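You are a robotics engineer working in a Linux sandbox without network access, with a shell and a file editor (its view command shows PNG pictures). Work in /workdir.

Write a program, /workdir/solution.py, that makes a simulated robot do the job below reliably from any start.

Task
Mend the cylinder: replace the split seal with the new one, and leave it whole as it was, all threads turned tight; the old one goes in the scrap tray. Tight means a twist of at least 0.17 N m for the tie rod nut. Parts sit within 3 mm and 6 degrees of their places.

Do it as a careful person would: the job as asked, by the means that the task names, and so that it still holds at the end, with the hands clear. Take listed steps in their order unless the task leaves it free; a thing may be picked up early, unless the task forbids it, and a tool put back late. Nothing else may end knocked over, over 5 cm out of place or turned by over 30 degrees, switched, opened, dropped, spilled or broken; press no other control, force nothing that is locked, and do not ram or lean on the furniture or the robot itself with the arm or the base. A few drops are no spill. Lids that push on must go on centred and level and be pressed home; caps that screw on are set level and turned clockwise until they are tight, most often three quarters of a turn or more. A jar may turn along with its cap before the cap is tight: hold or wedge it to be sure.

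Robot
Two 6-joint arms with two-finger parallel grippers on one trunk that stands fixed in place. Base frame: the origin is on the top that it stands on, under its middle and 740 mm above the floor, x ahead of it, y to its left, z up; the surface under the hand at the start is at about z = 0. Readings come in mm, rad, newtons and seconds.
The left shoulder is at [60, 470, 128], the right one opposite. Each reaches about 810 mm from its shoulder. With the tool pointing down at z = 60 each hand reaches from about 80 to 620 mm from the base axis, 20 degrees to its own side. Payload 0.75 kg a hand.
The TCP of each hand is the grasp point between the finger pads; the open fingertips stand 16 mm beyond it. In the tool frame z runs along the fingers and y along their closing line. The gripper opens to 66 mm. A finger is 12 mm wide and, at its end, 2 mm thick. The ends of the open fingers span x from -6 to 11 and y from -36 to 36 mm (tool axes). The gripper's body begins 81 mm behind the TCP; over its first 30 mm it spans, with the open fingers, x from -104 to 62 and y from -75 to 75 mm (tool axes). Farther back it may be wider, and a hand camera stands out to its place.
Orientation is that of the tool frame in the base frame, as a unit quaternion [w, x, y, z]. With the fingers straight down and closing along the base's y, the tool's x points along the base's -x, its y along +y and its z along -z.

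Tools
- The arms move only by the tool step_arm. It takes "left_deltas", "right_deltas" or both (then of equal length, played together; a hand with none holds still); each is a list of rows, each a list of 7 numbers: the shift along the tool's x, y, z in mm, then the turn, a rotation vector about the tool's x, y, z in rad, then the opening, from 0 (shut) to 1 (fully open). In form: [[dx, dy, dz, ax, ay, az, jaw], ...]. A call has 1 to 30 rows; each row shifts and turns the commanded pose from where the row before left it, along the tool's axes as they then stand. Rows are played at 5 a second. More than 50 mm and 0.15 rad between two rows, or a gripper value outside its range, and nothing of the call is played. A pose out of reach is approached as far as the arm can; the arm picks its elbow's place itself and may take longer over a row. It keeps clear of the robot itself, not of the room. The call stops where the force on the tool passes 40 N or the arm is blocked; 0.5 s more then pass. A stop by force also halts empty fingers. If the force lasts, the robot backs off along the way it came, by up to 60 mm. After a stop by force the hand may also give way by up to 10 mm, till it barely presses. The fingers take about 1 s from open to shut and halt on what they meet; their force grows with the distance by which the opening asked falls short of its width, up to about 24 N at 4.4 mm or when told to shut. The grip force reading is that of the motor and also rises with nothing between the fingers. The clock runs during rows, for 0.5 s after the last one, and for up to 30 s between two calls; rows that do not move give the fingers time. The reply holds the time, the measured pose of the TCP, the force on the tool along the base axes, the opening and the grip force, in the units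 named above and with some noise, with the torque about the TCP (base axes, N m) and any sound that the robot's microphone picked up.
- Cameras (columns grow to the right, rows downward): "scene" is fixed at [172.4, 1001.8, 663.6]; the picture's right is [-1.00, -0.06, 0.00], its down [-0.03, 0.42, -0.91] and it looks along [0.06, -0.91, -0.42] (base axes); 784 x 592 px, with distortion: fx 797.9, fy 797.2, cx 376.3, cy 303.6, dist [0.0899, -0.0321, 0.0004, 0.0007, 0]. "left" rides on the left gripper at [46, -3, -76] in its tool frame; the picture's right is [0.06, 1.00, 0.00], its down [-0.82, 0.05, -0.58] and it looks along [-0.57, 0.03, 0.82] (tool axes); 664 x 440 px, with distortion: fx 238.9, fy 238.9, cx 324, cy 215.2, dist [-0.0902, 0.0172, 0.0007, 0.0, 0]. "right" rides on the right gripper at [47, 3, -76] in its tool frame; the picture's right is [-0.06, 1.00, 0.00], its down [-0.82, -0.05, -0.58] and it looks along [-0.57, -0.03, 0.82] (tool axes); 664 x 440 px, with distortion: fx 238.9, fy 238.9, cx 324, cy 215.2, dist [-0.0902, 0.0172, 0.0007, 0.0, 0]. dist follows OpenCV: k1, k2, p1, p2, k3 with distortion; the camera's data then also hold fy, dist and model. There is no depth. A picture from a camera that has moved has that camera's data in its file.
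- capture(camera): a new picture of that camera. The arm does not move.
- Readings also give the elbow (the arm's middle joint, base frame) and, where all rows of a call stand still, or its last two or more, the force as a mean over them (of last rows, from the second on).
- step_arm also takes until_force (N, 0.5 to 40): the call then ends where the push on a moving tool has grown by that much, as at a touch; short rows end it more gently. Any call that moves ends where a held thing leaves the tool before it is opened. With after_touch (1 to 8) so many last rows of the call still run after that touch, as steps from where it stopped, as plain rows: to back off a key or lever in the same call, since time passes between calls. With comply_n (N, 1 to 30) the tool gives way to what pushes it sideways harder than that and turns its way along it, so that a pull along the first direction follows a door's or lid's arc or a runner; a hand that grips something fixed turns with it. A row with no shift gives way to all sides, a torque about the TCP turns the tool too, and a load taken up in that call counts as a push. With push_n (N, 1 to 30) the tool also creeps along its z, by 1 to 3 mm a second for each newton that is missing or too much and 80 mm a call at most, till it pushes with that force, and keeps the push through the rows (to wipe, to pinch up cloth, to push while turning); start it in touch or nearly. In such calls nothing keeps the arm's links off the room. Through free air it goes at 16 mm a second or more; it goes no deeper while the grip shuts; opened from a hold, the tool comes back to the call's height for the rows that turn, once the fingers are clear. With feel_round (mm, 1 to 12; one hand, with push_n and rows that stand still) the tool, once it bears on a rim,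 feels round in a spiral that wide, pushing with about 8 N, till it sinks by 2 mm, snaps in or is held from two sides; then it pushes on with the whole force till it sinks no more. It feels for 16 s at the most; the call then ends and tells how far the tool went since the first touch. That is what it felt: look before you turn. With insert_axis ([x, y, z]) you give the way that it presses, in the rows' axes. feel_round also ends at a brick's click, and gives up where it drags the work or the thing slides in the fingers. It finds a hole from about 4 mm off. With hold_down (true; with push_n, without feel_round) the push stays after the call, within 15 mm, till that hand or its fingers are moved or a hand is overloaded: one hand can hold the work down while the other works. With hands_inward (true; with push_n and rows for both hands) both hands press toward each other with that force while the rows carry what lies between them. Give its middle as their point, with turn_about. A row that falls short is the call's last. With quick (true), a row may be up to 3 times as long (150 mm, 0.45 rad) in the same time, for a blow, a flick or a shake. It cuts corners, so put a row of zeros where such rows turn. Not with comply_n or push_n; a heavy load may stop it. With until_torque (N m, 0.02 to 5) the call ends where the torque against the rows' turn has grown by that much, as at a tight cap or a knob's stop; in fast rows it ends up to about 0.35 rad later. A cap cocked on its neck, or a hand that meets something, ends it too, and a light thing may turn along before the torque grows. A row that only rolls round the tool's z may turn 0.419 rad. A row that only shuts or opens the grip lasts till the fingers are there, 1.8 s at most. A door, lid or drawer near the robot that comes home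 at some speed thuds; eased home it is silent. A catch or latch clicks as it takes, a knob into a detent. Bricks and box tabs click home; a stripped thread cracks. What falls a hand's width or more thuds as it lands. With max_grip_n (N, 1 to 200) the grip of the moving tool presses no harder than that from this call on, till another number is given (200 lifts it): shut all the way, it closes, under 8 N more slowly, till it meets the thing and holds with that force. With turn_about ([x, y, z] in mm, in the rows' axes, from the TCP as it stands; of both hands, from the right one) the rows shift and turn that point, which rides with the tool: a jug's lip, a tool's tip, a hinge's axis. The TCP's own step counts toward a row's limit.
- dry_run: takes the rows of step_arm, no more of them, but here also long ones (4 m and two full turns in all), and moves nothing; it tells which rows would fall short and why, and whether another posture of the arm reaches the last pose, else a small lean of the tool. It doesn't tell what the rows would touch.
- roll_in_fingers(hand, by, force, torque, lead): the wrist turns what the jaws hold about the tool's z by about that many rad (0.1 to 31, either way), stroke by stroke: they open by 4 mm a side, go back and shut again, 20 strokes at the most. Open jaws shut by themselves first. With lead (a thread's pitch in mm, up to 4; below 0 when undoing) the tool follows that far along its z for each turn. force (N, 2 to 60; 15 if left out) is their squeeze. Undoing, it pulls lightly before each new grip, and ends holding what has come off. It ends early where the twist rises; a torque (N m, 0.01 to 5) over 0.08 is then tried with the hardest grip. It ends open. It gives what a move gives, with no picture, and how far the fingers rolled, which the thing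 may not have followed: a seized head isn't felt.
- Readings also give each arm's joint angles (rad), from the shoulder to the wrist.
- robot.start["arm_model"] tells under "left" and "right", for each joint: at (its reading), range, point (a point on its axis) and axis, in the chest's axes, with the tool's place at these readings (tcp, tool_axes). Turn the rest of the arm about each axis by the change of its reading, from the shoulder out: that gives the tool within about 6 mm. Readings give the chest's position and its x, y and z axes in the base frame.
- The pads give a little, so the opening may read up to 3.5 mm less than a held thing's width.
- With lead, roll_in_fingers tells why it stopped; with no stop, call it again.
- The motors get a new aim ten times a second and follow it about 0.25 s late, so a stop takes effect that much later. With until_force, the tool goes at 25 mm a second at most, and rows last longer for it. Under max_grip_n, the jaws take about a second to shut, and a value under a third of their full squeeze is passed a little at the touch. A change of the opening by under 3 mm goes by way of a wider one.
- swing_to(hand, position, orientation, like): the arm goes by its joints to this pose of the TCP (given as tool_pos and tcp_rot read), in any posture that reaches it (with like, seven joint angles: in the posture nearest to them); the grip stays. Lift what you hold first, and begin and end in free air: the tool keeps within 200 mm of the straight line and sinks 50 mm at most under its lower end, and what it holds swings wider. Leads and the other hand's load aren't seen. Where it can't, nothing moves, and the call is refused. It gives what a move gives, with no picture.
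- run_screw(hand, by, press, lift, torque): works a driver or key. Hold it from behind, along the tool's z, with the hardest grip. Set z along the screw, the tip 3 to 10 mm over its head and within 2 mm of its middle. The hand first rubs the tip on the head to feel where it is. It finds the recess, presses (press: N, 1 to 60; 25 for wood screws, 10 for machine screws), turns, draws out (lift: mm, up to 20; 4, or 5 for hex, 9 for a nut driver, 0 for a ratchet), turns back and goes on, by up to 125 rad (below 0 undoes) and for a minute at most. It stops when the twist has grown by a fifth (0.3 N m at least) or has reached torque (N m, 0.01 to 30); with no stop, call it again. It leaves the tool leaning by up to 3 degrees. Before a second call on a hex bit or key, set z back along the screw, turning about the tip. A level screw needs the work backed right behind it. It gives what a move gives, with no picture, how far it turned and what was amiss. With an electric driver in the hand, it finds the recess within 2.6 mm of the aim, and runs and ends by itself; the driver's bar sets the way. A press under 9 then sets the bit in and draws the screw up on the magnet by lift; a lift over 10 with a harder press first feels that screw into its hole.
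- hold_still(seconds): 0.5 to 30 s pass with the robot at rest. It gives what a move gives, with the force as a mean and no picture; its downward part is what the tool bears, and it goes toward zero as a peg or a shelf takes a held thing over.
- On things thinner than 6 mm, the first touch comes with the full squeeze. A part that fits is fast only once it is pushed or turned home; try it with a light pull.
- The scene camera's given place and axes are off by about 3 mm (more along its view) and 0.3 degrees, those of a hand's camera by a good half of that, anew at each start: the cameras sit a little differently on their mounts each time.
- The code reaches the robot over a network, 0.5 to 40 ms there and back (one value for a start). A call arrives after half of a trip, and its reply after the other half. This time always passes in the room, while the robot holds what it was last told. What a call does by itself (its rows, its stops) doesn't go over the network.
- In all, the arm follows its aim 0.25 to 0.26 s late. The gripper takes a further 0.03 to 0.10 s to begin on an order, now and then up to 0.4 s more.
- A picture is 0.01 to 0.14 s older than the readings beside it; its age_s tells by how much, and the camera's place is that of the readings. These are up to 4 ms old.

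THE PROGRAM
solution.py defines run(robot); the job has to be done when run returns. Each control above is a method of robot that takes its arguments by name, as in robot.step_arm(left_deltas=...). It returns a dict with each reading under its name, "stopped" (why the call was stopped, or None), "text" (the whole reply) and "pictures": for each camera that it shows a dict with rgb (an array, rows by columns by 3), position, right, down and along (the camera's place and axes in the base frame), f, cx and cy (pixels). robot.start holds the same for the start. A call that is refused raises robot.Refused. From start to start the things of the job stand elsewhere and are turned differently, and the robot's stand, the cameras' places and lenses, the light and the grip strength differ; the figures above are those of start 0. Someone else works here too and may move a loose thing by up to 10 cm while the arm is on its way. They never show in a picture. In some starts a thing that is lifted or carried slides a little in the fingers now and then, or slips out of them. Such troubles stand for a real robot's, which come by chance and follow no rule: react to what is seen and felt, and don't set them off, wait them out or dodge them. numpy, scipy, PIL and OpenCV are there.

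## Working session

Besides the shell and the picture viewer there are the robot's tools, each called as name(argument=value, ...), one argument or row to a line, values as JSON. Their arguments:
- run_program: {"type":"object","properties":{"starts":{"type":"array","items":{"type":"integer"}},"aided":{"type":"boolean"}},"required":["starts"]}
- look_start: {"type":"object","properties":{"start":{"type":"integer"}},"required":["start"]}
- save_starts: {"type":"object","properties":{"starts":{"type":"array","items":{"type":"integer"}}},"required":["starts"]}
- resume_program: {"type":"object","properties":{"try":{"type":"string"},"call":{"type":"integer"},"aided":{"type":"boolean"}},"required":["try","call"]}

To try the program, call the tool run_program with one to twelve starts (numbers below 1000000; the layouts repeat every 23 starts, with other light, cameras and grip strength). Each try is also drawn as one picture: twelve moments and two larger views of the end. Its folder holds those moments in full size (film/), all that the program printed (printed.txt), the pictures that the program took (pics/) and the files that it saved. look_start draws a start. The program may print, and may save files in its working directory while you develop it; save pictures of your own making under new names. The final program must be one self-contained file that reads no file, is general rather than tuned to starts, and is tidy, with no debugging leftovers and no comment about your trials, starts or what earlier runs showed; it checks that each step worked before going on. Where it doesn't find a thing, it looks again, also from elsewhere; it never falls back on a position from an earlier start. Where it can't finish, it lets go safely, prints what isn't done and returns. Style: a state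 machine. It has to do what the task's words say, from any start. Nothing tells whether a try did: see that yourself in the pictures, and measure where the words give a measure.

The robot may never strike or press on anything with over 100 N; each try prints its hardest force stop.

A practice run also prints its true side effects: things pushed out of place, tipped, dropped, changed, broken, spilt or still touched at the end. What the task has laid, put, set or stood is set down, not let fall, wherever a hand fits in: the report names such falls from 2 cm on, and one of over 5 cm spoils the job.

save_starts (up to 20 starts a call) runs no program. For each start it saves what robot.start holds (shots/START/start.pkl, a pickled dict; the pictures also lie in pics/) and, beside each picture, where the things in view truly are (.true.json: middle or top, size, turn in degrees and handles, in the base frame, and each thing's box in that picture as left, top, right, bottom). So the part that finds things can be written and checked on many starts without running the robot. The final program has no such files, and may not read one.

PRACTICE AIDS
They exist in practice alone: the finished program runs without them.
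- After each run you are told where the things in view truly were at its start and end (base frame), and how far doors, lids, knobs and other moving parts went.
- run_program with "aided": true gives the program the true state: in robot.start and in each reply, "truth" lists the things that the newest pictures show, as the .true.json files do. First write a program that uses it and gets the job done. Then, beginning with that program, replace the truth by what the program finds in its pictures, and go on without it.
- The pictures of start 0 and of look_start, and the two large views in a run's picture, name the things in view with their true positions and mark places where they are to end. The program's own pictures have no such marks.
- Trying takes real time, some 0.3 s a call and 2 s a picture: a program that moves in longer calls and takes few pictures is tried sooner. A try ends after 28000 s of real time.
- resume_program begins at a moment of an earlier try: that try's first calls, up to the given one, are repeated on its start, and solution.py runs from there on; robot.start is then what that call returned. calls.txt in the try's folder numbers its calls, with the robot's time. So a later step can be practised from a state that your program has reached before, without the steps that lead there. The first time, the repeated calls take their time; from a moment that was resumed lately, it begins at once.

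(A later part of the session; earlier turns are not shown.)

run_program(
  starts=[184,185,186,187,188,189,190,191,192,193,194,195],
  aided=true,
)

```text
start 184: the program ran to its end; ended at 356 s after 220 calls; force stops 0; side effects: none; picture: runs/037_start184/film.png
truly, at the start (base frame, mm): piston rod middle [243.0, 0.0, 98.0], turned -90.0 degrees; new seal middle [122.0, -71.0, 7.0], turned -128.0 degrees; cylinder barrel middle [243.0, 0.0, 74.0], turned -90.0 degrees; cylinder head middle [237.0, 0.0, 129.0], turned -90.0 degrees; tie rod nut middle [215.0, 28.0, 143.0], turned -90.0 degrees; tie rod nut middle [271.0, 28.0, 143.0], turned -90.0 degrees; tie rod nut middle [215.0, -28.0, 143.0], turned -90.0 degrees; tie rod nut middle [271.0, -28.0, 143.0], turned -90.0 degrees; scrap tray top [262.0, -176.0, 4.0], turned -56.0 degrees; scrap tray middle [262.0, -176.0, 11.0], turned -56.0 degrees; leaflet middle [571.0, -73.0, 133.0], turned -101.0 degrees; yellow-capped suction cup middle [68.0, -230.0, 22.0], turned -80.0 degrees
truly, at the end (base frame, mm): piston rod middle [243.0, 0.0, 98.0], turned -90.0 degrees; new seal middle [122.0, -71.0, 7.0], turned -128.0 degrees; cylinder barrel middle [243.0, 0.0, 74.0], turned -90.0 degrees; cylinder head middle [237.0, 0.0, 129.0], turned -90.0 degrees; tie rod nut middle [215.0, 28.0, 143.0], turned -111.0 degrees; tie rod nut middle [271.0, 28.0, 143.0], turned 138.0 degrees; tie rod nut middle [215.0, -28.0, 143.0], turned -105.0 degrees; tie rod nut middle [271.0, -28.0, 143.0], turned -106.0 degrees; scrap tray top [262.0, -176.0, 4.0], turned -56.0 degrees; brass stem nut middle [278.0, 480.0, 7.0], turned -90.0 degrees; bellows cup middle [348.0, 480.0,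 15.0], turned -90.0 degrees; backing plate middle [206.0, 550.0, 16.0], turned -90.0 degrees; brass stem nut middle [278.0, 545.0, 7.0], turned -90.0 degrees; plate rest middle [206.0, 550.0, 6.0], turned -90.0 degrees; bellows cup middle [348.0, 545.0, 15.0], turned -90.0 degrees; brass stem nut middle [278.0, 610.0, 7.0], turned -90.0 degrees
Setback: the first nut is not as it was last seen.
The cylinder has its new seal and is whole and tight; the split seal is in the scrap tray.

start 185: the program ran to its end; ended at 368 s after 242 calls; force stops 0; side effects: none; picture: runs/037_start185/film.png
truly, at the start (base frame, mm): piston rod middle [243.0, -100.0, 98.0], turned -90.0 degrees; new seal middle [132.0, -213.0, 7.0], turned 105.0 degrees; cylinder barrel middle [243.0, -100.0, 74.0], turned -90.0 degrees; cylinder head middle [237.0, -100.0, 129.0], turned -90.0 degrees; tie rod nut middle [215.0, -72.0, 143.0], turned -90.0 degrees; tie rod nut middle [271.0, -72.0, 143.0], turned -90.0 degrees; tie rod nut middle [215.0, -128.0, 143.0], turned -90.0 degrees; tie rod nut middle [271.0, -128.0, 143.0], turned -90.0 degrees; scrap tray top [243.0, -390.0, 4.0], turned -90.0 degrees; scrap tray middle [243.0, -390.0, 11.0], turned -90.0 degrees; bellows cup middle [348.0, 445.0, 15.0], turned -90.0 degrees; bellows cup middle [348.0, 510.0, 15.0], turned -90.0 degrees; brass stem nut middle [278.0, 445.0, 7.0], turned -90.0 degrees; brass stem nut middle [278.0, 510.0, 7.0], turned -90.0 degrees; backing plate middle [206.0, 450.0, 16.0], turned -90.0 degrees; bellows cup middle [348.0, 380.0, 15.0], turned -90.0 degrees
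truly, at the end (base frame, mm): piston rod middle [243.0, -100.0, 98.0], turned -90.0 degrees; new seal middle [132.0, -213.0, 7.0], turned 105.0 degrees; cylinder barrel middle [243.0, -100.0, 74.0], turned -90.0 degrees; cylinder head middle [237.0, -100.0, 129.0], turned -90.0 degrees; tie rod nut middle [215.0, -72.0, 143.0], turned -111.0 degrees; tie rod nut middle [271.0, -72.0, 143.0], turned 163.0 degrees; tie rod nut middle [215.0, -128.0, 143.0], turned -104.0 degrees; tie rod nut middle [271.0, -128.0, 143.0], turned -106.0 degrees; scrap tray top [243.0, -390.0, 4.0], turned -90.0 degrees; backing plate middle [206.0, 450.0, 16.0], turned -90.0 degrees; scrap tray middle [243.0, -390.0, 11.0], turned -90.0 degrees; brass stem nut middle [278.0, 380.0, 7.0], turned -90.0 degrees; brass stem nut middle [278.0, 445.0, 7.0], turned -90.0 degrees; plate rest middle [206.0, 450.0, 6.0], turned -90.0 degrees; bellows cup middle [348.0, 380.0, 15.0], turned -90.0 degrees; bellows cup middle [348.0, 445.0, 15.0], turned -90.0 degrees
Setback: the first nut is not as it was last seen.
The cylinder has its new seal and is whole and tight; the split seal is in the scrap tray.

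start 186: the program ran to its end; ended at 1182 s after 575 calls; force stops 8, the hardest at 44 N; side effects: none; picture: runs/037_start186/film.png
truly, at the start (base frame, mm): piston rod middle [243.0, -100.0, 98.0], turned -90.0 degrees; new seal middle [183.0, 10.0, 7.0], turned 108.0 degrees; cylinder barrel middle [243.0, -100.0, 74.0], turned -90.0 degrees; cylinder head middle [237.0, -100.0, 129.0], turned -90.0 degrees; tie rod nut middle [215.0, -72.0, 143.0], turned -90.0 degrees; tie rod nut middle [271.0, -72.0, 143.0], turned -90.0 degrees; tie rod nut middle [215.0, -128.0, 143.0], turned -90.0 degrees; tie rod nut middle [271.0, -128.0, 143.0], turned -90.0 degrees; scrap tray top [206.0, -347.0, 4.0], turned 132.0 degrees; bellows cup middle [348.0, 445.0, 15.0], turned -90.0 degrees; bellows cup middle [348.0, 510.0, 15.0], turned -90.0 degrees; brass stem nut middle [278.0, 445.0, 7.0], turned -90.0 degrees; brass stem nut middle [278.0, 510.0, 7.0], turned -90.0 degrees; backing plate middle [206.0, 450.0, 16.0], turned -90.0 degrees; bellows cup middle [348.0, 380.0, 15.0], turned -90.0 degrees; brass stem nut middle [278.0, 380.0, 7.0], turned -90.0 degrees
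truly, at the end (base frame, mm): piston rod middle [243.0, -100.0, 98.0], turned -90.0 degrees; new seal middle [183.0, 10.0, 7.0], turned 108.0 degrees; cylinder barrel middle [243.0, -100.0, 74.0], turned -90.0 degrees; cylinder head middle [347.0, -119.0, 38.0], turned 153.0 degrees; tie rod nut middle [168.0, -85.0, 11.0], turned -57.0 degrees; tie rod nut middle [123.0, -191.0, 11.0], turned -81.0 degrees; tie rod nut middle [287.0, -253.0, 11.0], turned 104.0 degrees; tie rod nut middle [137.0, -315.0, 11.0], turned -63.0 degrees; split seal middle [243.0, -100.0, 57.0], turned -90.0 degrees; scrap tray top [211.0, -353.0, 4.0], turned 134.0 degrees; backing plate middle [206.0, 450.0, 16.0], turned -90.0 degrees; brass stem nut middle [278.0, 380.0, 7.0], turned -90.0 degrees; brass stem nut middle [278.0, 445.0, 7.0], turned -90.0 degrees; scrap tray middle [211.0, -353.0, 11.0], turned 134.0 degrees; plate rest middle [206.0, 450.0, 6.0], turned -90.0 degrees; bellows cup middle [348.0, 380.0, 15.0], turned -90.0 degrees
Setback: dropped.
Setback: dropped.
Setback: the fourth nut is not found.
Setback: the fourth nut is not found.
Setback: the fourth nut is not found.
Setback: the fourth nut is not found.
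Setback: dropped.
Setback: the head is not found.
Setback: the head is not found.
Setback: the head is not found.
Setback: stopped in row 25 (right hand): the force on the tool passed its limit at 40 N (the readings are from after the stop); the commanded pose is now the measured one.
Setback: stopped in row 25 (right hand): the force on the tool passed its limit at 43 N (the readings are from after the stop); the commanded pose is now the measured one.
Setback: stopped in row 25 (right hand): the force on the tool passed its limit at 42 N (the readings are from after the stop); the commanded pose is now the measured one.
Setback: stopped in row 25 (right hand): the force on the tool passed its limit at 40 N (the readings are from after the stop); the commanded pose is now the measured one.
Setback: stopped in row 25 (right hand): the force on the tool passed its limit at 44 N (the readings are from after the stop); the commanded pose is now the measured one.
Setback: stopped in row 25 (right hand): the force on the tool passed its limit at 40 N (the readings are from after the stop); the commanded pose is now the measured one.
Setback: stopped in row 25 (right hand): the force on the tool passed its limit at 43 N (the readings are from after the stop); the commanded pose is now the measured one.
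Setback: stopped in row 25 (right hand): the force on the tool passed its limit at 40 N (the readings are from after the stop); the commanded pose is now the measured one.
Not done: fourth nut (fetch), third nut (fetch), second nut (fetch), first nut (fetch), new seal (fetch), split seal (grip), barrel (grip), head (search)

start 187: the program ran to its end; ended at 893 s after 573 calls; force stops 0; side effects: none; picture: runs/037_start187/film.png
truly, at the start (base frame, mm): piston rod middle [243.0, 0.0, 98.0], turned -90.0 degrees; new seal middle [76.0, -81.0, 7.0], turned 63.0 degrees; cylinder barrel middle [243.0, 0.0, 74.0], turned -90.0 degrees; cylinder head middle [237.0, 0.0, 129.0], turned -90.0 degrees; tie rod nut middle [215.0, 28.0, 143.0], turned -90.0 degrees; tie rod nut middle [271.0, 28.0, 143.0], turned -90.0 degrees; tie rod nut middle [215.0, -28.0, 143.0], turned -90.0 degrees; tie rod nut middle [271.0, -28.0, 143.0], turned -90.0 degrees; scrap tray top [243.0, -290.0, 4.0], turned -90.0 degrees; scrap tray middle [243.0, -290.0, 11.0], turned -90.0 degrees; bellows cup middle [348.0, 480.0, 15.0], turned -90.0 degrees; brass stem nut middle [278.0, 480.0, 7.0], turned -90.0 degrees; bellows cup middle [348.0, 545.0, 15.0], turned -90.0 degrees; brass stem nut middle [278.0, 545.0, 7.0], turned -90.0 degrees; backing plate middle [206.0, 550.0, 16.0], turned -90.0 degrees; bellows cup middle [348.0, 610.0, 15.0], turned -90.0 degrees
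truly, at the end (base frame, mm): piston rod middle [243.0, 0.0, 98.0], turned -90.0 degrees; cylinder barrel middle [243.0, 0.0, 74.0], turned -173.0 degrees; cylinder head middle [237.0, 0.0, 130.0], turned -90.0 degrees; tie rod nut middle [172.0, 147.0, 11.0], turned -52.0 degrees; tie rod nut middle [271.0, 28.0, 150.0], turned -134.0 degrees; tie rod nut middle [298.0, -148.0, 11.0], turned 170.0 degrees; tie rod nut middle [372.0, -147.0, 11.0], turned -83.0 degrees; split seal middle [247.0, -295.0, 11.0], turned -163.0 degrees; scrap tray top [243.0, -290.0, 4.0], turned -90.0 degrees; leaflet middle [537.0, 103.0, 133.0], turned -89.0 degrees; scrap tray middle [243.0, -290.0, 11.0], turned -90.0 degrees; yellow-capped suction cup middle [68.0, -230.0, 22.0], turned -80.0 degrees
Setback: dropped.
Setback: stopped in row 7 (left hand): the held thing left the tool; the commanded pose is now the measured one.
Setback: stopped in row 8 (left hand): the held thing left the tool; the commanded pose is now the measured one.

start 188: the program ran to its end; ended at 1076 s after 699 calls; force stops 0; side effects: none; picture: runs/037_start188/film.png
truly, at the start (base frame, mm): piston rod middle [243.0, 0.0, 98.0], turned -90.0 degrees; new seal middle [311.0, -159.0, 7.0], turned 177.0 degrees; cylinder barrel middle [243.0, 0.0, 74.0], turned -90.0 degrees; cylinder head middle [237.0, 0.0, 129.0], turned -90.0 degrees; tie rod nut middle [215.0, 28.0, 143.0], turned -90.0 degrees; tie rod nut middle [271.0, 28.0, 143.0], turned -90.0 degrees; tie rod nut middle [215.0, -28.0, 143.0], turned -90.0 degrees; tie rod nut middle [271.0, -28.0, 143.0], turned -90.0 degrees; scrap tray top [180.0, -187.0, 4.0], turned 7.0 degrees; scrap tray middle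 [180.0, -187.0, 11.0], turned 7.0 degrees; leaflet middle [517.0, -71.0, 133.0], turned -70.0 degrees; yellow-capped suction cup middle [68.0, -230.0, 22.0], turned -80.0 degrees
truly, at the end (base frame, mm): piston rod middle [243.0, 0.0, 98.0], turned -90.0 degrees; cylinder barrel middle [243.0, 0.0, 74.0], turned 52.0 degrees; cylinder head middle [237.0, 0.0, 130.0], turned -90.0 degrees; tie rod nut middle [172.0, 140.0, 11.0], turned -55.0 degrees; tie rod nut middle [271.0, 28.0, 150.0], turned -136.0 degrees; tie rod nut middle [243.0, -163.0, 11.0], turned -24.0 degrees; tie rod nut middle [58.0, -176.0, 11.0], turned 83.0 degrees; split seal middle [146.0, -182.0, 11.0], turned -60.0 degrees; scrap tray top [156.0, -191.0, 4.0], turned 4.0 degrees; leaflet middle [517.0, -71.0, 133.0], turned -70.0 degrees; scrap tray middle [156.0, -191.0, 11.0], turned 4.0 degrees; yellow-capped suction cup middle [68.0, -230.0, 22.0], turned -80.0 degrees
Setback: dropped.
Setback: dropped.
Setback: the fingers are 0 mm apart, not on the fourth nut.
Setback: dropped.
Setback: the scrap tray has been moved.
Setback: the scrap tray has been moved.
Setback: dropped.
Setback: dropped.
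Setback: dropped.

start 189: the program ran to its end; ended at 574 s after 364 calls; force stops 0; side effects: none; picture: runs/037_start189/film.png
truly, at the start (base frame, mm): piston rod middle [243.0, -100.0, 98.0], turned -90.0 degrees; new seal middle [356.0, -78.0, 7.0], turned -105.0 degrees; cylinder barrel middle [243.0, -100.0, 74.0], turned -90.0 degrees; cylinder head middle [237.0, -100.0, 129.0], turned -90.0 degrees; tie rod nut middle [215.0, -72.0, 143.0], turned -90.0 degrees; tie rod nut middle [271.0, -72.0, 143.0], turned -90.0 degrees; tie rod nut middle [215.0, -128.0, 143.0], turned -90.0 degrees; tie rod nut middle [271.0, -128.0, 143.0], turned -90.0 degrees; scrap tray top [230.0, -348.0, 4.0], turned -153.0 degrees; bellows cup middle [348.0, 445.0, 15.0], turned -90.0 degrees; bellows cup middle [348.0, 510.0, 15.0], turned -90.0 degrees; brass stem nut middle [278.0, 445.0, 7.0], turned -90.0 degrees; brass stem nut middle [278.0, 510.0, 7.0], turned -90.0 degrees; backing plate middle [206.0, 450.0, 16.0], turned -90.0 degrees; bellows cup middle [348.0, 380.0, 15.0], turned -90.0 degrees; scrap tray middle [230.0, -348.0, 11.0], turned -153.0 degrees
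truly, at the end (base frame, mm): piston rod middle [243.0, -100.0, 98.0], turned -90.0 degrees; new seal middle [356.0, -78.0, 7.0], turned -105.0 degrees; cylinder barrel middle [243.0, -100.0, 74.0], turned -90.0 degrees; cylinder head middle [234.0, -98.0, 170.0], turned -92.0 degrees; tie rod nut middle [341.0, -258.0, 11.0], turned -92.0 degrees; tie rod nut middle [117.0, -182.0, 11.0], turned -109.0 degrees; tie rod nut middle [248.0, -201.0, 11.0], turned -78.0 degrees; tie rod nut middle [371.0, -334.0, 11.0], turned -71.0 degrees; split seal middle [243.0, -100.0, 57.0], turned -90.0 degrees; scrap tray top [230.0, -348.0, 4.0], turned -153.0 degrees; backing plate middle [206.0, 450.0, 16.0], turned -90.0 degrees; brass stem nut middle [278.0, 380.0, 7.0], turned -90.0 degrees; brass stem nut middle [278.0, 445.0, 7.0], turned -90.0 degrees; scrap tray middle [230.0, -348.0, 11.0], turned -153.0 degrees; plate rest middle [206.0, 450.0, 6.0], turned -90.0 degrees; bellows cup middle [348.0, 380.0, 15.0], turned -90.0 degrees
Setback: dropped.
Setback: dropped.
Setback: the head is not found.
Setback: the cylinder is not seen as it should be.
Setback: the cylinder is not seen as it should be.
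Setback: the cylinder is not seen as it should be.
Setback: the cylinder is not seen as it should be.
Setback: the cylinder is not seen as it should be.
Setback: the cylinder is not seen as it should be.
Setback: the cylinder is not seen as it should be.
Setback: the cylinder is not seen as it should be.
Setback: the cylinder is not seen as it should be.
Setback: the cylinder is not seen as it should be.
Not done: fourth nut (fetch), third nut (fetch), second nut (fetch), first nut (fetch), head (grip), new seal (fetch), split seal (grip), barrel (grip)

start 190: the program ran to its end; ended at 888 s after 579 calls; force stops 0; side effects: none; picture: runs/037_start190/film.png
truly, at the start (base frame, mm): piston rod middle [243.0, -100.0, 98.0], turned -90.0 degrees; new seal middle [76.0, -134.0, 7.0], turned -179.0 degrees; cylinder barrel middle [243.0, -100.0, 74.0], turned -90.0 degrees; cylinder head middle [237.0, -100.0, 129.0], turned -90.0 degrees; tie rod nut middle [215.0, -72.0, 143.0], turned -90.0 degrees; tie rod nut middle [271.0, -72.0, 143.0], turned -90.0 degrees; tie rod nut middle [215.0, -128.0, 143.0], turned -90.0 degrees; tie rod nut middle [271.0, -128.0, 143.0], turned -90.0 degrees; scrap tray top [209.0, -294.0, 4.0], turned 169.0 degrees; bellows cup middle [348.0, 445.0, 15.0], turned -90.0 degrees; bellows cup middle [348.0, 510.0, 15.0], turned -90.0 degrees; bellows cup middle [348.0, 380.0, 15.0], turned -90.0 degrees; brass stem nut middle [278.0, 445.0, 7.0], turned -90.0 degrees; brass stem nut middle [278.0, 510.0, 7.0], turned -90.0 degrees; brass stem nut middle [278.0, 380.0, 7.0], turned -90.0 degrees; scrap tray middle [209.0, -294.0, 11.0], turned 169.0 degrees
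truly, at the end (base frame, mm): piston rod middle [243.0, -100.0, 98.0], turned -90.0 degrees; new seal middle [243.0, -100.0, 57.0], turned -11.0 degrees; cylinder barrel middle [243.0, -100.0, 74.0], turned -90.0 degrees; cylinder head middle [237.0, -100.0, 130.0], turned -89.0 degrees; tie rod nut middle [403.0, -377.0, 11.0], turned 100.0 degrees; tie rod nut middle [271.0, -72.0, 150.0], turned -10.0 degrees; tie rod nut middle [329.0, -403.0, 11.0], turned 158.0 degrees; tie rod nut middle [92.0, -225.0, 11.0], turned -99.0 degrees; split seal middle [205.0, -290.0, 11.0], turned -98.0 degrees; scrap tray top [209.0, -294.0, 4.0], turned 169.0 degrees; leaflet middle [526.0, -75.0, 133.0], turned -106.0 degrees; scrap tray middle [209.0, -294.0, 11.0], turned 169.0 degrees; bellows cup middle [348.0, 380.0, 15.0], turned -90.0 degrees; yellow-capped suction cup middle [68.0, -330.0, 22.0], turned -80.0 degrees
Setback: dropped.
Setback: dropped.
Setback: dropped.
Setback: dropped.

start 191: the program ran to its end; ended at 776 s after 491 calls; force stops 0; side effects: none; picture: runs/037_start191/film.png
truly, at the start (base frame, mm): piston rod middle [243.0, -100.0, 98.0], turned -90.0 degrees; new seal middle [135.0, -40.0, 7.0], turned 106.0 degrees; cylinder barrel middle [243.0, -100.0, 74.0], turned -90.0 degrees; cylinder head middle [237.0, -100.0, 129.0], turned -90.0 degrees; tie rod nut middle [215.0, -72.0, 143.0], turned -90.0 degrees; tie rod nut middle [271.0, -72.0, 143.0], turned -90.0 degrees; tie rod nut middle [215.0, -128.0, 143.0], turned -90.0 degrees; tie rod nut middle [271.0, -128.0, 143.0], turned -90.0 degrees; scrap tray top [203.0, -309.0, 4.0], turned -122.0 degrees; bellows cup middle [348.0, 445.0, 15.0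], turned -90.0 degrees; bellows cup middle [348.0, 510.0, 15.0], turned -90.0 degrees; brass stem nut middle [278.0, 445.0, 7.0], turned -90.0 degrees; brass stem nut middle [278.0, 510.0, 7.0], turned -90.0 degrees; backing plate middle [206.0, 450.0, 16.0], turned -90.0 degrees; bellows cup middle [348.0, 380.0, 15.0], turned -90.0 degrees; scrap tray middle [203.0, -309.0, 11.0], turned -122.0 degrees
truly, at the end (base frame, mm): piston rod middle [243.0, -100.0, 98.0], turned -90.0 degrees; new seal middle [243.0, -100.0, 57.0], turned 2.0 degrees; cylinder barrel middle [243.0, -100.0, 74.0], turned -90.0 degrees; cylinder head middle [237.0, -100.0, 130.0], turned -90.0 degrees; tie rod nut middle [435.0, -450.0, 11.0], turned -31.0 degrees; tie rod nut middle [271.0, -72.0, 150.0], turned 17.0 degrees; tie rod nut middle [362.0, -423.0, 11.0], turned 97.0 degrees; tie rod nut middle [63.0, -227.0, 11.0], turned -126.0 degrees; split seal middle [202.0, -306.0, 11.0], turned 86.0 degrees; scrap tray top [203.0, -309.0, 4.0], turned -122.0 degrees; leaflet middle [449.0, -85.0, 133.0], turned -91.0 degrees; backing plate middle [206.0, 450.0, 16.0], turned -90.0 degrees; brass stem nut middle [278.0, 380.0, 7.0], turned -90.0 degrees; brass stem nut middle [278.0, 445.0, 7.0], turned -90.0 degrees; scrap tray middle [203.0, -309.0, 11.0], turned -122.0 degrees; plate rest middle [206.0, 450.0, 6.0], turned -90.0 degrees
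Setback: the third nut has left the fingers.
Setback: the head is not as it was last seen.

start 192: the program ran to its end; ended at 1137 s after 562 calls; force stops 0; side effects: none; picture: runs/037_start192/film.png
truly, at the start (base frame, mm): piston rod middle [243.0, -100.0, 98.0], turned -90.0 degrees; new seal middle [102.0, -105.0, 7.0], turned -154.0 degrees; cylinder barrel middle [243.0, -100.0, 74.0], turned -90.0 degrees; cylinder head middle [237.0, -100.0, 129.0], turned -90.0 degrees; tie rod nut middle [215.0, -72.0, 143.0], turned -90.0 degrees; tie rod nut middle [271.0, -72.0, 143.0], turned -90.0 degrees; tie rod nut middle [215.0, -128.0, 143.0], turned -90.0 degrees; tie rod nut middle [271.0, -128.0, 143.0], turned -90.0 degrees; scrap tray top [243.0, -390.0, 4.0], turned -90.0 degrees; bellows cup middle [348.0, 445.0, 15.0], turned -90.0 degrees; bellows cup middle [348.0, 510.0, 15.0], turned -90.0 degrees; brass stem nut middle [278.0, 445.0, 7.0], turned -90.0 degrees; brass stem nut middle [278.0, 510.0, 7.0], turned -90.0 degrees; backing plate middle [206.0, 450.0, 16.0], turned -90.0 degrees; bellows cup middle [348.0, 380.0, 15.0], turned -90.0 degrees; scrap tray middle [243.0, -390.0, 11.0], turned -90.0 degrees
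truly, at the end (base frame, mm): piston rod middle [243.0, -100.0, 98.0], turned -90.0 degrees; new seal middle [102.0, -105.0, 7.0], turned -154.0 degrees; cylinder barrel middle [243.0, -100.0, 74.0], turned -90.0 degrees; cylinder head middle [444.0, -252.0, 21.0], turned -141.0 degrees; tie rod nut middle [356.0, -224.0, 11.0], turned 135.0 degrees; tie rod nut middle [394.0, -144.0, 11.0], turned 160.0 degrees; tie rod nut middle [270.0, -247.0, 11.0], turned 161.0 degrees; tie rod nut middle [462.0, -219.0, 11.0], turned -81.0 degrees; scrap tray top [243.0, -390.0, 4.0], turned -90.0 degrees; backing plate middle [206.0, 450.0, 16.0], turned -90.0 degrees; scrap tray middle [243.0, -390.0, 11.0], turned -90.0 degrees; brass stem nut middle [278.0, 380.0, 7.0], turned -90.0 degrees; brass stem nut middle [278.0, 445.0, 7.0], turned -90.0 degrees; bellows cup middle [348.0, 380.0, 15.0], turned -90.0 degrees; plate rest middle [206.0, 450.0, 6.0], turned -90.0 degrees; bellows cup middle [348.0, 445.0, 15.0], turned -90.0 degrees
Setback: dropped.
Setback: the head is not found.
Setback: the head is not found.
Setback: the head is not found.
Setback: the head is not found.
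Setback: the head is not found.
Setback: the head is not found.
Setback: the head is not found.
Setback: the head is not found.
Setback: the head is not found.
Setback: the head is not found.
Setback: the head is not found.
Not done: fourth nut (fetch), third nut (fetch), second nut (fetch), first nut (fetch), new seal (fetch), split seal (grip), barrel (grip), head (search)

start 193: the program ran to its end; ended at 855 s after 557 calls; force stops 0; side effects: none; picture: runs/037_start193/film.png
truly, at the start (base frame, mm): piston rod middle [243.0, -100.0, 98.0], turned -90.0 degrees; new seal middle [59.0, -147.0, 7.0], turned -18.0 degrees; cylinder barrel middle [243.0, -100.0, 74.0], turned -90.0 degrees; cylinder head middle [237.0, -100.0, 129.0], turned -90.0 degrees; tie rod nut middle [215.0, -72.0, 143.0], turned -90.0 degrees; tie rod nut middle [271.0, -72.0, 143.0], turned -90.0 degrees; tie rod nut middle [215.0, -128.0, 143.0], turned -90.0 degrees; tie rod nut middle [271.0, -128.0, 143.0], turned -90.0 degrees; scrap tray top [243.0, -390.0, 4.0], turned -90.0 degrees; bellows cup middle [348.0, 445.0, 15.0], turned -90.0 degrees; bellows cup middle [348.0, 510.0, 15.0], turned -90.0 degrees; bellows cup middle [348.0, 380.0, 15.0], turned -90.0 degrees; scrap tray middle [243.0, -390.0, 11.0], turned -90.0 degrees; brass stem nut middle [278.0, 445.0, 7.0], turned -90.0 degrees; brass stem nut middle [278.0, 510.0, 7.0], turned -90.0 degrees; brass stem nut middle [278.0, 380.0, 7.0], turned -90.0 degrees
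truly, at the end (base frame, mm): piston rod middle [243.0, -100.0, 98.0], turned -89.0 degrees; cylinder barrel middle [243.0, -100.0, 74.0], turned -90.0 degrees; cylinder head middle [237.0, -100.0, 130.0], turned -90.0 degrees; tie rod nut middle [386.0, -279.0, 11.0], turned -126.0 degrees; tie rod nut middle [271.0, -72.0, 150.0], turned 168.0 degrees; tie rod nut middle [328.0, -232.0, 11.0], turned -172.0 degrees; tie rod nut middle [371.0, -353.0, 11.0], turned -180.0 degrees; split seal middle [243.0, -389.0, 11.0], turned 3.0 degrees; scrap tray top [243.0, -390.0, 4.0], turned -90.0 degrees; leaflet middle [551.0, -116.0, 133.0], turned -90.0 degrees; backing plate middle [206.0, 450.0, 16.0], turned -90.0 degrees; brass stem nut middle [278.0, 380.0, 7.0], turned -90.0 degrees; bellows cup middle [348.0, 380.0, 15.0], turned -90.0 degrees; bellows cup middle [348.0, 445.0, 15.0], turned -90.0 degrees; scrap tray middle [243.0, -390.0, 11.0], turned -90.0 degrees; yellow-capped suction cup middle [68.0, -330.0, 22.0], turned -80.0 degrees
Setback: dropped.
Setback: dropped.
Setback: dropped.
Setback: dropped.

start 194: the program ran to its end; ended at 850 s after 551 calls; force stops 0; side effects: none; picture: runs/037_start194/film.png
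truly, at the start (base frame, mm): piston rod middle [243.0, 0.0, 98.0], turned -90.0 degrees; new seal middle [132.0, -129.0, 7.0], turned -86.0 degrees; cylinder barrel middle [243.0, 0.0, 74.0], turned -90.0 degrees; cylinder head middle [237.0, 0.0, 129.0], turned -90.0 degrees; tie rod nut middle [215.0, 28.0, 143.0], turned -90.0 degrees; tie rod nut middle [271.0, 28.0, 143.0], turned -90.0 degrees; tie rod nut middle [215.0, -28.0, 143.0], turned -90.0 degrees; tie rod nut middle [271.0, -28.0, 143.0], turned -90.0 degrees; scrap tray top [243.0, -290.0, 4.0], turned -90.0 degrees; scrap tray middle [243.0, -290.0, 11.0], turned -90.0 degrees; leaflet middle [510.0, 6.0, 133.0], turned -93.0 degrees; yellow-capped suction cup middle [68.0, -230.0, 22.0], turned -80.0 degrees
truly, at the end (base frame, mm): piston rod middle [243.0, 0.0, 98.0], turned -91.0 degrees; cylinder barrel middle [243.0, 0.0, 74.0], turned -90.0 degrees; cylinder head middle [237.0, -1.0, 130.0], turned -90.0 degrees; tie rod nut middle [151.0, 137.0, 11.0], turned 156.0 degrees; tie rod nut middle [271.0, 28.0, 150.0], turned -136.0 degrees; tie rod nut middle [242.0, -145.0, 11.0], turned 149.0 degrees; tie rod nut middle [318.0, -145.0, 11.0], turned 139.0 degrees; split seal middle [240.0, -288.0, 11.0], turned 32.0 degrees; scrap tray top [243.0, -290.0, 4.0], turned -90.0 degrees; leaflet middle [510.0, 6.0, 133.0], turned -93.0 degrees; scrap tray middle [243.0, -290.0, 11.0], turned -90.0 degrees; yellow-capped suction cup middle [68.0, -230.0, 22.0], turned -80.0 degrees
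Setback: dropped.
Setback: dropped.
Setback: dropped.
Setback: the head is not as it was last seen.

start 195: the program ran to its end; ended at 1048 s after 637 calls; force stops 0; side effects: none; picture: runs/037_start195/film.png
truly, at the start (base frame, mm): piston rod middle [243.0, 0.0, 98.0], turned -90.0 degrees; new seal middle [108.0, -55.0, 7.0], turned -174.0 degrees; cylinder barrel middle [243.0, 0.0, 74.0], turned -90.0 degrees; cylinder head middle [237.0, 0.0, 129.0], turned -90.0 degrees; tie rod nut middle [215.0, 28.0, 143.0], turned -90.0 degrees; tie rod nut middle [271.0, 28.0, 143.0], turned -90.0 degrees; tie rod nut middle [215.0, -28.0, 143.0], turned -90.0 degrees; tie rod nut middle [271.0, -28.0, 143.0], turned -90.0 degrees; scrap tray top [286.0, -146.0, 4.0], turned 92.0 degrees; scrap tray middle [286.0, -146.0, 11.0], turned 92.0 degrees; leaflet middle [531.0, 74.0, 133.0], turned -74.0 degrees; yellow-capped suction cup middle [68.0, -230.0, 22.0], turned -80.0 degrees
truly, at the end (base frame, mm): piston rod middle [243.0, 0.0, 98.0], turned -89.0 degrees; new seal middle [243.0, 0.0, 57.0], turned -160.0 degrees; cylinder barrel middle [243.0, 0.0, 74.0], turned -90.0 degrees; cylinder head middle [317.0, -89.0, 42.0], turned -103.0 degrees; tie rod nut middle [315.0, 139.0, 11.0], turned -119.0 degrees; tie rod nut middle [239.0, 141.0, 11.0], turned -74.0 degrees; tie rod nut middle [423.0, -195.0, 11.0], turned -177.0 degrees; tie rod nut middle [254.0, -273.0, 11.0], turned -169.0 degrees; split seal middle [291.0, -153.0, 11.0], turned -144.0 degrees; scrap tray top [286.0, -146.0, 4.0], turned 92.0 degrees; brass stem nut middle [278.0, 480.0, 7.0], turned -90.0 degrees; bellows cup middle [348.0, 480.0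, 15.0], turned -90.0 degrees; backing plate middle [206.0, 550.0, 16.0], turned -90.0 degrees; brass stem nut middle [278.0, 545.0, 7.0], turned -90.0 degrees; bellows cup middle [348.0, 545.0, 15.0], turned -90.0 degrees; plate rest middle [206.0, 550.0, 6.0], turned -90.0 degrees
Setback: dropped.
Setback: dropped.
Setback: dropped.
Setback: dropped.
Setback: neither hand can get at the head.
Setback: the head is not as it was last seen.
Setback: the head is not as it was last seen.
Setback: the head is not as it was last seen.
Setback: the head is not as it was last seen.
Setback: the head is not as it was last seen.
Setback: the head is not as it was last seen.
Setback: the head is not as it was last seen.
Setback: the head is not as it was last seen.
Setback: the head is not as it was last seen.
Setback: the head is not as it was last seen.
Not done: fourth nut (fetch), third nut (fetch), second nut (fetch), first nut (fetch), head (search)
```

```bash
cd /workdir; for s in 186 187 188 189 190 191 192 193 194 195; do echo "-- $s"; grep "####" runs/037_start$s/log.txt | cut -c1-200; done; echo; grep -h "#### DROP.* head " runs/025_*/log.txt | cut -c1-200; echo; for s in 184 185; do grep "==\|####\|PRINT\|mounted\|standing" runs/037_start$s/log.txt | sed -E 's/( [0-9]+){6,}//' | cut -c1-200 | sed -n 5,40p; done
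```

```text
-- 186
#### DROP 178 third nut off from [-92.   9. 181.] truth [([168.0, -85.0], [0.0, 22.0], -57.0, 0)] cyl [ 243. -100.]
#### DROP 239 fourth nut off from [-184.  -51.  206.] truth [([123.0, -191.0], [0.0, 22.0], -81.0, 0)] cyl [ 243. -100.]
#### DROP 352 head off from [ 137. -142.  234.] truth [([347.0, -119.0], [0.0, 77.0], 153.0, 90)] cyl [ 243. -100.]
-- 187
#### DROP 329 split seal off from [-41. -93. 189.] truth [([335.0, -145.0], [0.0, 14.0], -117.0, 180)] cyl [243.   0.]
#### REACHED NUTS
-- 188
#### DROP 132 second nut off from [ 136. -221.  175.] truth [([243.0, -163.0], [0.0, 22.0], -24.0, 180)] cyl [243.   0.]
#### DROP 244 fourth nut off from [ 18. -28. 203.] truth [([243.0, -163.0], [0.0, 22.0], -24.0, 180)] cyl [243.   0.]
#### DROP 331 head off from [  1.   1. 195.] truth [([237.0, 0.0], [110.0, 149.0], -90.0, 0)] cyl [243.   0.]
#### DROP 450 new seal on from [  65. -159.  145.] truth [([311.0, -158.0], [0.0, 14.0], 172.0, 0)] cyl [243.   0.]
#### DROP 512 barrel on from [  2.   1. 202.] truth [([38.0, -135.0], [-11.0, 68.0], 126.0, 90)] cyl [243.   0.]
#### DROP 620 head on from [ 125. -298.  151.] truth [([343.0, -364.0], [0.0, 39.0], -137.0, 0)] cyl [243.   0.]
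#### REACHED NUTS
-- 189
#### DROP 123 second nut off from [ 29. -69. 175.] truth [([248.0, -201.0], [0.0, 22.0], -78.0, 180)] cyl [ 243. -100.]
#### DROP 265 head off from [ 67. -54. 205.] truth [([234.0, -98.0], [140.0, 201.0], -91.0, 12)] cyl [ 243. -100.]
-- 190
#### DROP 289 barrel off from [  1.  -2. 159.] truth [([243.0, -100.0], [34.0, 114.0], -90.0, 0)] cyl [ 243. -100.]
#### DROP 352 split seal off from [  0.  -1. 142.] truth [([243.0, -100.0], [50.0, 64.0], -97.0, 0)] cyl [ 243. -100.]
#### DROP 406 new seal on from [-106.  119.  107.] truth [([126.0, 1.0], [0.0, 14.0], -86.0, 0)] cyl [ 243. -100.]
#### DROP 475 barrel on from [  59. -457.   91.] truth [([301.0, -557.0], [0.0, 80.0], 159.0, 0)] cyl [ 243. -100.]
#### REACHED NUTS
-- 191
#### REACHED NUTS
-- 192
#### DROP 266 head off from [ 99. -99. 194.] truth [([444.0, -252.0], [-5.0, 47.0], -141.0, 172)] cyl [ 243. -100.]
-- 193
#### DROP 295 barrel off from [ 52. -17. 193.] truth [([243.0, -100.0], [34.0, 114.0], -91.0, 0)] cyl [ 243. -100.]
#### DROP 351 split seal off from [ 30. -54. 204.] truth [([236.0, -223.0], [0.0, 14.0], 15.0, 0)] cyl [ 243. -100.]
#### DROP 373 split seal on from [  -8. -124.   85.] truth [([238.0, -225.0], [0.0, 14.0], 17.0, 0)] cyl [ 243. -100.]
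#### DROP 417 new seal on from [-184.  -47.  117.] truth [([59.0, -145.0], [0.0, 14.0], -16.0, 0)] cyl [ 243. -100.]
#### REACHED NUTS
-- 194
#### DROP 289 barrel off from [  3.   0. 199.] truth [([243.0, 0.0], [34.0, 114.0], -90.0, 0)] cyl [243.   0.]
#### DROP 356 split seal off from [ -45. -132.  187.] truth [([202.0, -165.0], [0.0, 14.0], 73.0, 0)] cyl [243.   0.]
#### DROP 381 split seal on from [  -2. -290.   42.] truth [([240.0, -288.0], [4.0, 18.0], 32.0, 0)] cyl [243.   0.]
#### REACHED NUTS
-- 195
#### DROP 269 head off from [ 110. -154.  187.] truth [([317.0, -89.0], [22.0, 61.0], -103.0, 0)] cyl [243.   0.]
#### DROP 304 barrel off from [  1.  -1. 140.] truth [([243.0, 0.0], [34.0, 114.0], -90.0, 0)] cyl [243.   0.]
#### DROP 371 split seal off from [  0.  -1. 173.] truth [([243.0, 0.0], [50.0, 64.0], -100.0, 0)] cyl [243.   0.]
#### DROP 424 new seal on from [-138.  -53.   92.] truth [([82.0, -37.0], [0.0, 14.0], -176.0, 0)] cyl [243.   0.]

#### DROP 262 head off from [  0.  -1. 178.] truth [([237.0, -100.0], [110.0, 149.0], -90.0, 0)] cyl [ 243. -100.]
#### DROP 291 head off from [ 154. -162.  195.] truth [([373.0, -188.0], [0.0, 39.0], -96.0, 0)] cyl [ 243. -100.]
#### DROP 295 head off from [-127.  164.  161.] truth [([95.0, 57.0], [0.0, 39.0], -53.0, 0)] cyl [243.   0.]
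#### DROP 255 head off from [ 72. -41. 206.] truth [([237.0, -100.0], [110.0, 149.0], -90.0, 0)] cyl [ 243. -100.]
#### DROP 258 head off from [ 44. -33. 221.] truth [([237.0, -101.0], [138.0, 178.0], -95.0, 0)] cyl [ 243. -100.]
#### DROP 294 head off from [ 103. -100.  222.] truth [([428.0, -201.0], [0.0, 39.0], -140.0, 0)] cyl [ 243. -100.]
#### DROP 259 head off from [ -1.   0. 165.] truth [([237.0, 0.0], [110.0, 149.0], -90.0, 0)] cyl [243.   0.]
#### DROP 288 head off from [ -1.  -1. 264.] truth [([237.0, 0.0], [110.0, 149.0], -89.0, 0)] cyl [243.   0.]
#### DROP 269 head off from [ 153. -193.  188.] truth [([318.0, -276.0], [0.0, 39.0], 39.0, 180)] cyl [ 243. -100.]
#### DROP 271 head off from [  98. -101.  197.] truth [([415.0, -51.0], [-14.0, 62.0], -22.0, 144)] cyl [ 243. -100.]

== PARK first nut call 63 t 113.5 cpu 12
  standing first nut True 0.88/51 [ 236.7  142.2    0.6 -100.9    0. ] [([236.0, 142.0], [0.0, 22.0], -75.0, 0)] None
== FETCH first nut call 71 t 128.0 cpu 13
  standing first nut True.31/61 [ 237.   142.8    0.2 -100.9    0. ] [([236.0, 142.0], [0.0, 22.0], -75.0, 0)] None
   PRINT Setback: the first nut is not as it was last seen.
== FETCH first nut call 75 t 137.9 cpu 14
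  standing first nut True 1.00/49 [ 236.9  142.2    0.2 -100.9    0. ] [([236.0, 142.0], [0.0, 22.0], -75.0, 0)] None
  standing first nut True 0.98/63 [ 236.5  142.4    0.7 -100.9    0. ] [([236.0, 142.0], [0.0, 22.0], -75.0, 0)] None
== LIFT first nut call 87 t 157.1 cpu 15
== FIT first nut call 89 t 158.8 cpu 15
== SCREW first nut call 97 t 170.6 cpu 17
  mounted first nut 0.95/63 0.95/63 0.95/63 True rise 0.0 [-0.  -0.2 -0.3 -0.3 -0.   0. ] [([271.0, 28.0], [132.0, 154.0], 151.0, 0)] [([243.0, 0.0], [22.0, 174.0], -90.0, 0)]
== TIGHTEN first nut call 135 t 237.9 cpu 17
== TIGHTEN second nut call 154 t 262.7 cpu 17
== TIGHTEN third nut call 176 t 293.7 cpu 18
== TIGHTEN fourth nut call 197 t 322.5 cpu 18
== FINISH fourth nut call 219 t 352.0 cpu 19
   PRINT The cylinder has its new seal and is whole and tight; the split seal is in the scrap tray.
== PARK first nut call 66 t 116.5 cpu 12
  standing first nut True 0.92/51 [ 312.4 -238.3    1.2  172.2    0. ] [([311.0, -237.0], [0.0, 22.0], -174.0, 0)] None
== FETCH first nut call 74 t 133.5 cpu 13
  standing first nut True.29/62 [ 313.9 -239.4    0.8  172.2    0. ] [([311.0, -237.0], [0.0, 22.0], -174.0, 0)] None
   PRINT Setback: the first nut is not as it was last seen.
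== FETCH first nut call 77 t 140.7 cpu 15
  standing first nut True 0.92/49 [ 312.7 -238.2    0.6  172.2    0. ] [([311.0, -237.0], [0.0, 22.0], -174.0, 0)] None
  standing first nut True 0.90/61 [ 312.5 -238.5    1.1  172.2    0. ] [([311.0, -237.0], [0.0, 22.0], -174.0, 0)] None
== LIFT first nut call 85 t 154.1 cpu 15
== FIT first nut call 87 t 155.8 cpu 16
== SCREW first nut call 98 t 170.9 cpu 17
  mounted first nut 0.90/62 0.90/62 0.90/62 True rise 0.0 [-0.1  0.   0.  -0.1  0.2  0. ] [([271.0, -72.0], [132.0, 154.0], 167.0, 0)] [([243.0, -100.0], [22.0, 174.0], -90.0, 0)]
== TIGHTEN first nut call 136 t 238.0 cpu 17
== TIGHTEN second nut call 161 t 270.2 cpu 18
== TIGHTEN third nut call 183 t 295.1 cpu 18
== TIGHTEN fourth nut call 210 t 327.2 cpu 19
== FINISH fourth nut call 241 t 364.5 cpu 19
   PRINT The cylinder has its new seal and is whole and tight; the split seal is in the scrap tray.
```

```bash
cd /workdir && f=runs/037_start186/log.txt; n=$(grep -n "passed its limit" $f | head -1 | cut -d: -f1); sed -n "$((n-8)),$((n+14))p" $f | sed -E 's/( [0-9]+){6,}//' | cut -c1-220; c=$(sed -n ${n}p $f | awk '{print $2}'); grep "^$((c-2)) \|^$((c-1)) \|^$c \|^$((c+1)) " runs/037_start186/replies.txt | cut -c1-250; echo; awk '/DROP 239/,/DROP 352/' $f | grep "sight\|standing\|PRINT\|==" | sed -E 's/( [0-9]+){6,}//' | cut -c1-170 | head -24
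```

```text
  travel r 440 441 [ 251.2 -394.1  300. ] heading 90 q [0.42, -0.47, 1.78, -0.07, 1.84, -1.13] miss [-2.5 -0.4  0.6]
  travel l 441 442 [361.8 279.3 270. ] heading -33 q [0.6, 0.01, 1.43, -0.06, 1.68, -0.05] miss [ 4.6 -0.7 -2.2]
  sight 443 l 0.88/157 fix [-0.1  0.3  0.   0.1  0.1 -0.1] at [366.4 278.9 267.8]
  standing head False  [ 378.4 -242.4  234.5  -29.     1.2] [([347.0, -119.0], [0.0, 77.0], 153.0, 90)] None
  travel l 443 444 [ 57.3 187.  270. ] heading -91 q [1.64, -0.23, 1.69, -0.06, 1.67, -0.02] miss [-3.3  1.5 -0.1]
  sight 445 l 0.78/237 fix [ 0.3  0.1  0.  -0.  -0.1  0.1] at [ 54.3 188.6 270. ]
  standing head False 0.51/124 0.49/119 0.31/121 0.31/121 [ 378.4 -242.4  234.5  -29.     1.2] [([347.0, -119.0], [0.0, 77.0], 153.0, 90)] None
  travel l 445 446 [251.2 405.9 300. ] heading -90 q [0.36, -0.5, 1.81, -0.03, 1.82, -1.29] miss [ 0.1 -0.6  0.3]
   ! 447 ['stopped in row 25 (right hand): the force on the tool passed its limit at 40 N (the readings are from after the stop); the commanded pose is now the m']
   PRINT Setback: stopped in row 25 (right hand): the force on the tool passed its limit at 40 N (the readings are from after the stop); the commanded pose is now the measured one.
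   FAILED -> RECOVER
== RECOVER head call 447 t 825.9 cpu 120
  move 450 z 269.8 miss [ 0.   0.1 -0.1  0.   0.  -0.1] F [ 1.1 -1.1  1.8]
== SEARCH head call 450 t 828.3 cpu 120
  travel r 450 451 [ 329.3 -276.8  270. ] heading 35 q [0.66, -0.06, 1.53, -0.09, 1.7, 0.09] miss [ 1.7  1.1 -7.4]
  sight 452 r 0.83/457 fix [-0.   0.2 -0.1  0.1  0.  -0. ] at [ 331.  -275.4  262.5]
  standing head False  [ 378.4 -242.4  234.5  -29.     1.2] [([347.0, -119.0], [0.0, 77.0], 153.0, 90)] None
  travel r 452 453 [ 205.4 -126.1  270. ] heading 67 q [1.2, 0.08, 1.36, -0.07, 1.73, 0.06] miss [ 0.3 -0.5 -6.8]
  sight 454 r 0.75/597 fix [ 0.2 -0.1 -0.6  0.1 -0.1  0. ] at [ 205.9 -126.7  262.6]
  standing head False  [ 378.4 -242.4  234.5  -29.     1.2] [([347.0, -119.0], [0.0, 77.0], 153.0, 90)] None
  travel r 454 455 [ 153.2 -418.5  270. ] heading 26 q [0.52, -0.82, 2.07, -0.05, 1.88, 0.1] miss [-0.6  1.   0.2]
  sight 456 r 0.00/0 fix [0. 0. 0. 0. 0. 0.] at [ 152.6 -417.6  270.2]
  standing head False 0.20/191 0.20/191 0.43/170 0.44/170 [ 378.4 -242.4  234.5  -29.     1.2] [([347.0, -119.0], [0.0, 77.0], 153.0, 90)] None
445 814.0 capture {'camera': 'left'} right
446 820.3 step_arm {'left_deltas': 14} left [251.9, 405.4, 298.6] [6.5, -4.2, 5.5] [-0.05, -0.32, 0.04] 66.0 0.0
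447 825.9 step_arm {'right_deltas': 25} right [310.3, -668.6, 269.3] [0.8, -0.3, 2.8] [0.05, 0.06, 0.09] 41.8 0.1
448 826.6 step_arm {'right_deltas': 1} right [310.2, -668.7, 269.3] [1.2, -1.1, 2.9] [0.22, 0.21, 0.03] 41.8 0.0

   PRINT Setback: dropped.
== RECOVER fourth nut call 239 t 417.7 cpu 22
== SEARCH fourth nut call 244 t 422.0 cpu 22
  sight 246 r 0.87/194 fix [-0.3  0.2  0.2  0.  -0.   0.1] at [  59.3 -213.4  271.7]
  standing fourth nut False.33/21 [  59.1 -151.6   22.   167.5  180. ] [([123.0, -191.0], [0.0, 22.0], -81.0, 0)] None
  sight 248 r 0.71/357 fix [-0.1  0.4  0.3 -0.   0.  -0. ] at [ 166.8 -205.2  269.5]
  standing fourth nut False.11/19 [  59.1 -151.6   22.   167.5  180. ] [([123.0, -191.0], [0.0, 22.0], -81.0, 0)] None
  sight 250 r 0.74/413 fix [ 0.1  0.1  0.1  0.   0.  -0.1] at [  59.5 -142.4  268.5]
  standing fourth nut False.22/23 [  59.1 -151.6   22.   167.5  180. ] [([123.0, -191.0], [0.0, 22.0], -81.0, 0)] None
  sight 252 r 0.00/0 fix [0. 0. 0. 0. 0. 0.] at [  56.6 -345.7  270.6]
  standing fourth nut False  [  59.1 -151.6   22.   167.5  180. ] [([123.0, -191.0], [0.0, 22.0], -81.0, 0)] None
  sight 254 r 0.81/372 fix [-0.   0.5 -0.2  0.1  0.1 -0. ] at [ 302.  -193.5  266.2]
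  standing fourth nut False.17/18 [  59.1 -151.6   22.   167.5  180. ] [([123.0, -191.0], [0.0, 22.0], -81.0, 0)] None
  sight 257 l 0.84/403 fix [-0.2 -0.3  0.  -0.1 -0.1 -0. ] at [231.5  99.9 265.8]
  standing fourth nut False.14/22 [  59.1 -151.6   22.   167.5  180. ] [([123.0, -191.0], [0.0, 22.0], -81.0, 0)] None
  sight 259 l 0.78/262 fix [ 0.3  0.6 -0.1  0.1  0.   0. ] at [ 57.7 187.8 268.2]
  standing fourth nut False.62/21 [  59.1 -151.6   22.   167.5  180. ] [([123.0, -191.0], [0.0, 22.0], -81.0, 0)] None
  sight 262 r 1.00/44 fix [-0.1 -0.  -0.  -0.   0.1  0. ] at [ 204.1 -379.6  270.6]
  standing fourth nut False.40/15 [  59.1 -151.6   22.   167.5  180. ] [([123.0, -191.0], [0.0, 22.0], -81.0, 0)] None
   PRINT Setback: the fourth nut is not found.
== RECOVER fourth nut call 262 t 457.5 cpu 30
== SEARCH fourth nut call 265 t 460.6 cpu 30
  sight 267 r 0.88/193 fix [-0.1 -0.   0.1 -0.  -0.   0. ] at [  59.3 -212.   268.1]
  standing fourth nut False.24/21 [  59.1 -151.6   22.   167.5  180. ] [([123.0, -191.0], [0.0, 22.0], -81.0, 0)] None
```

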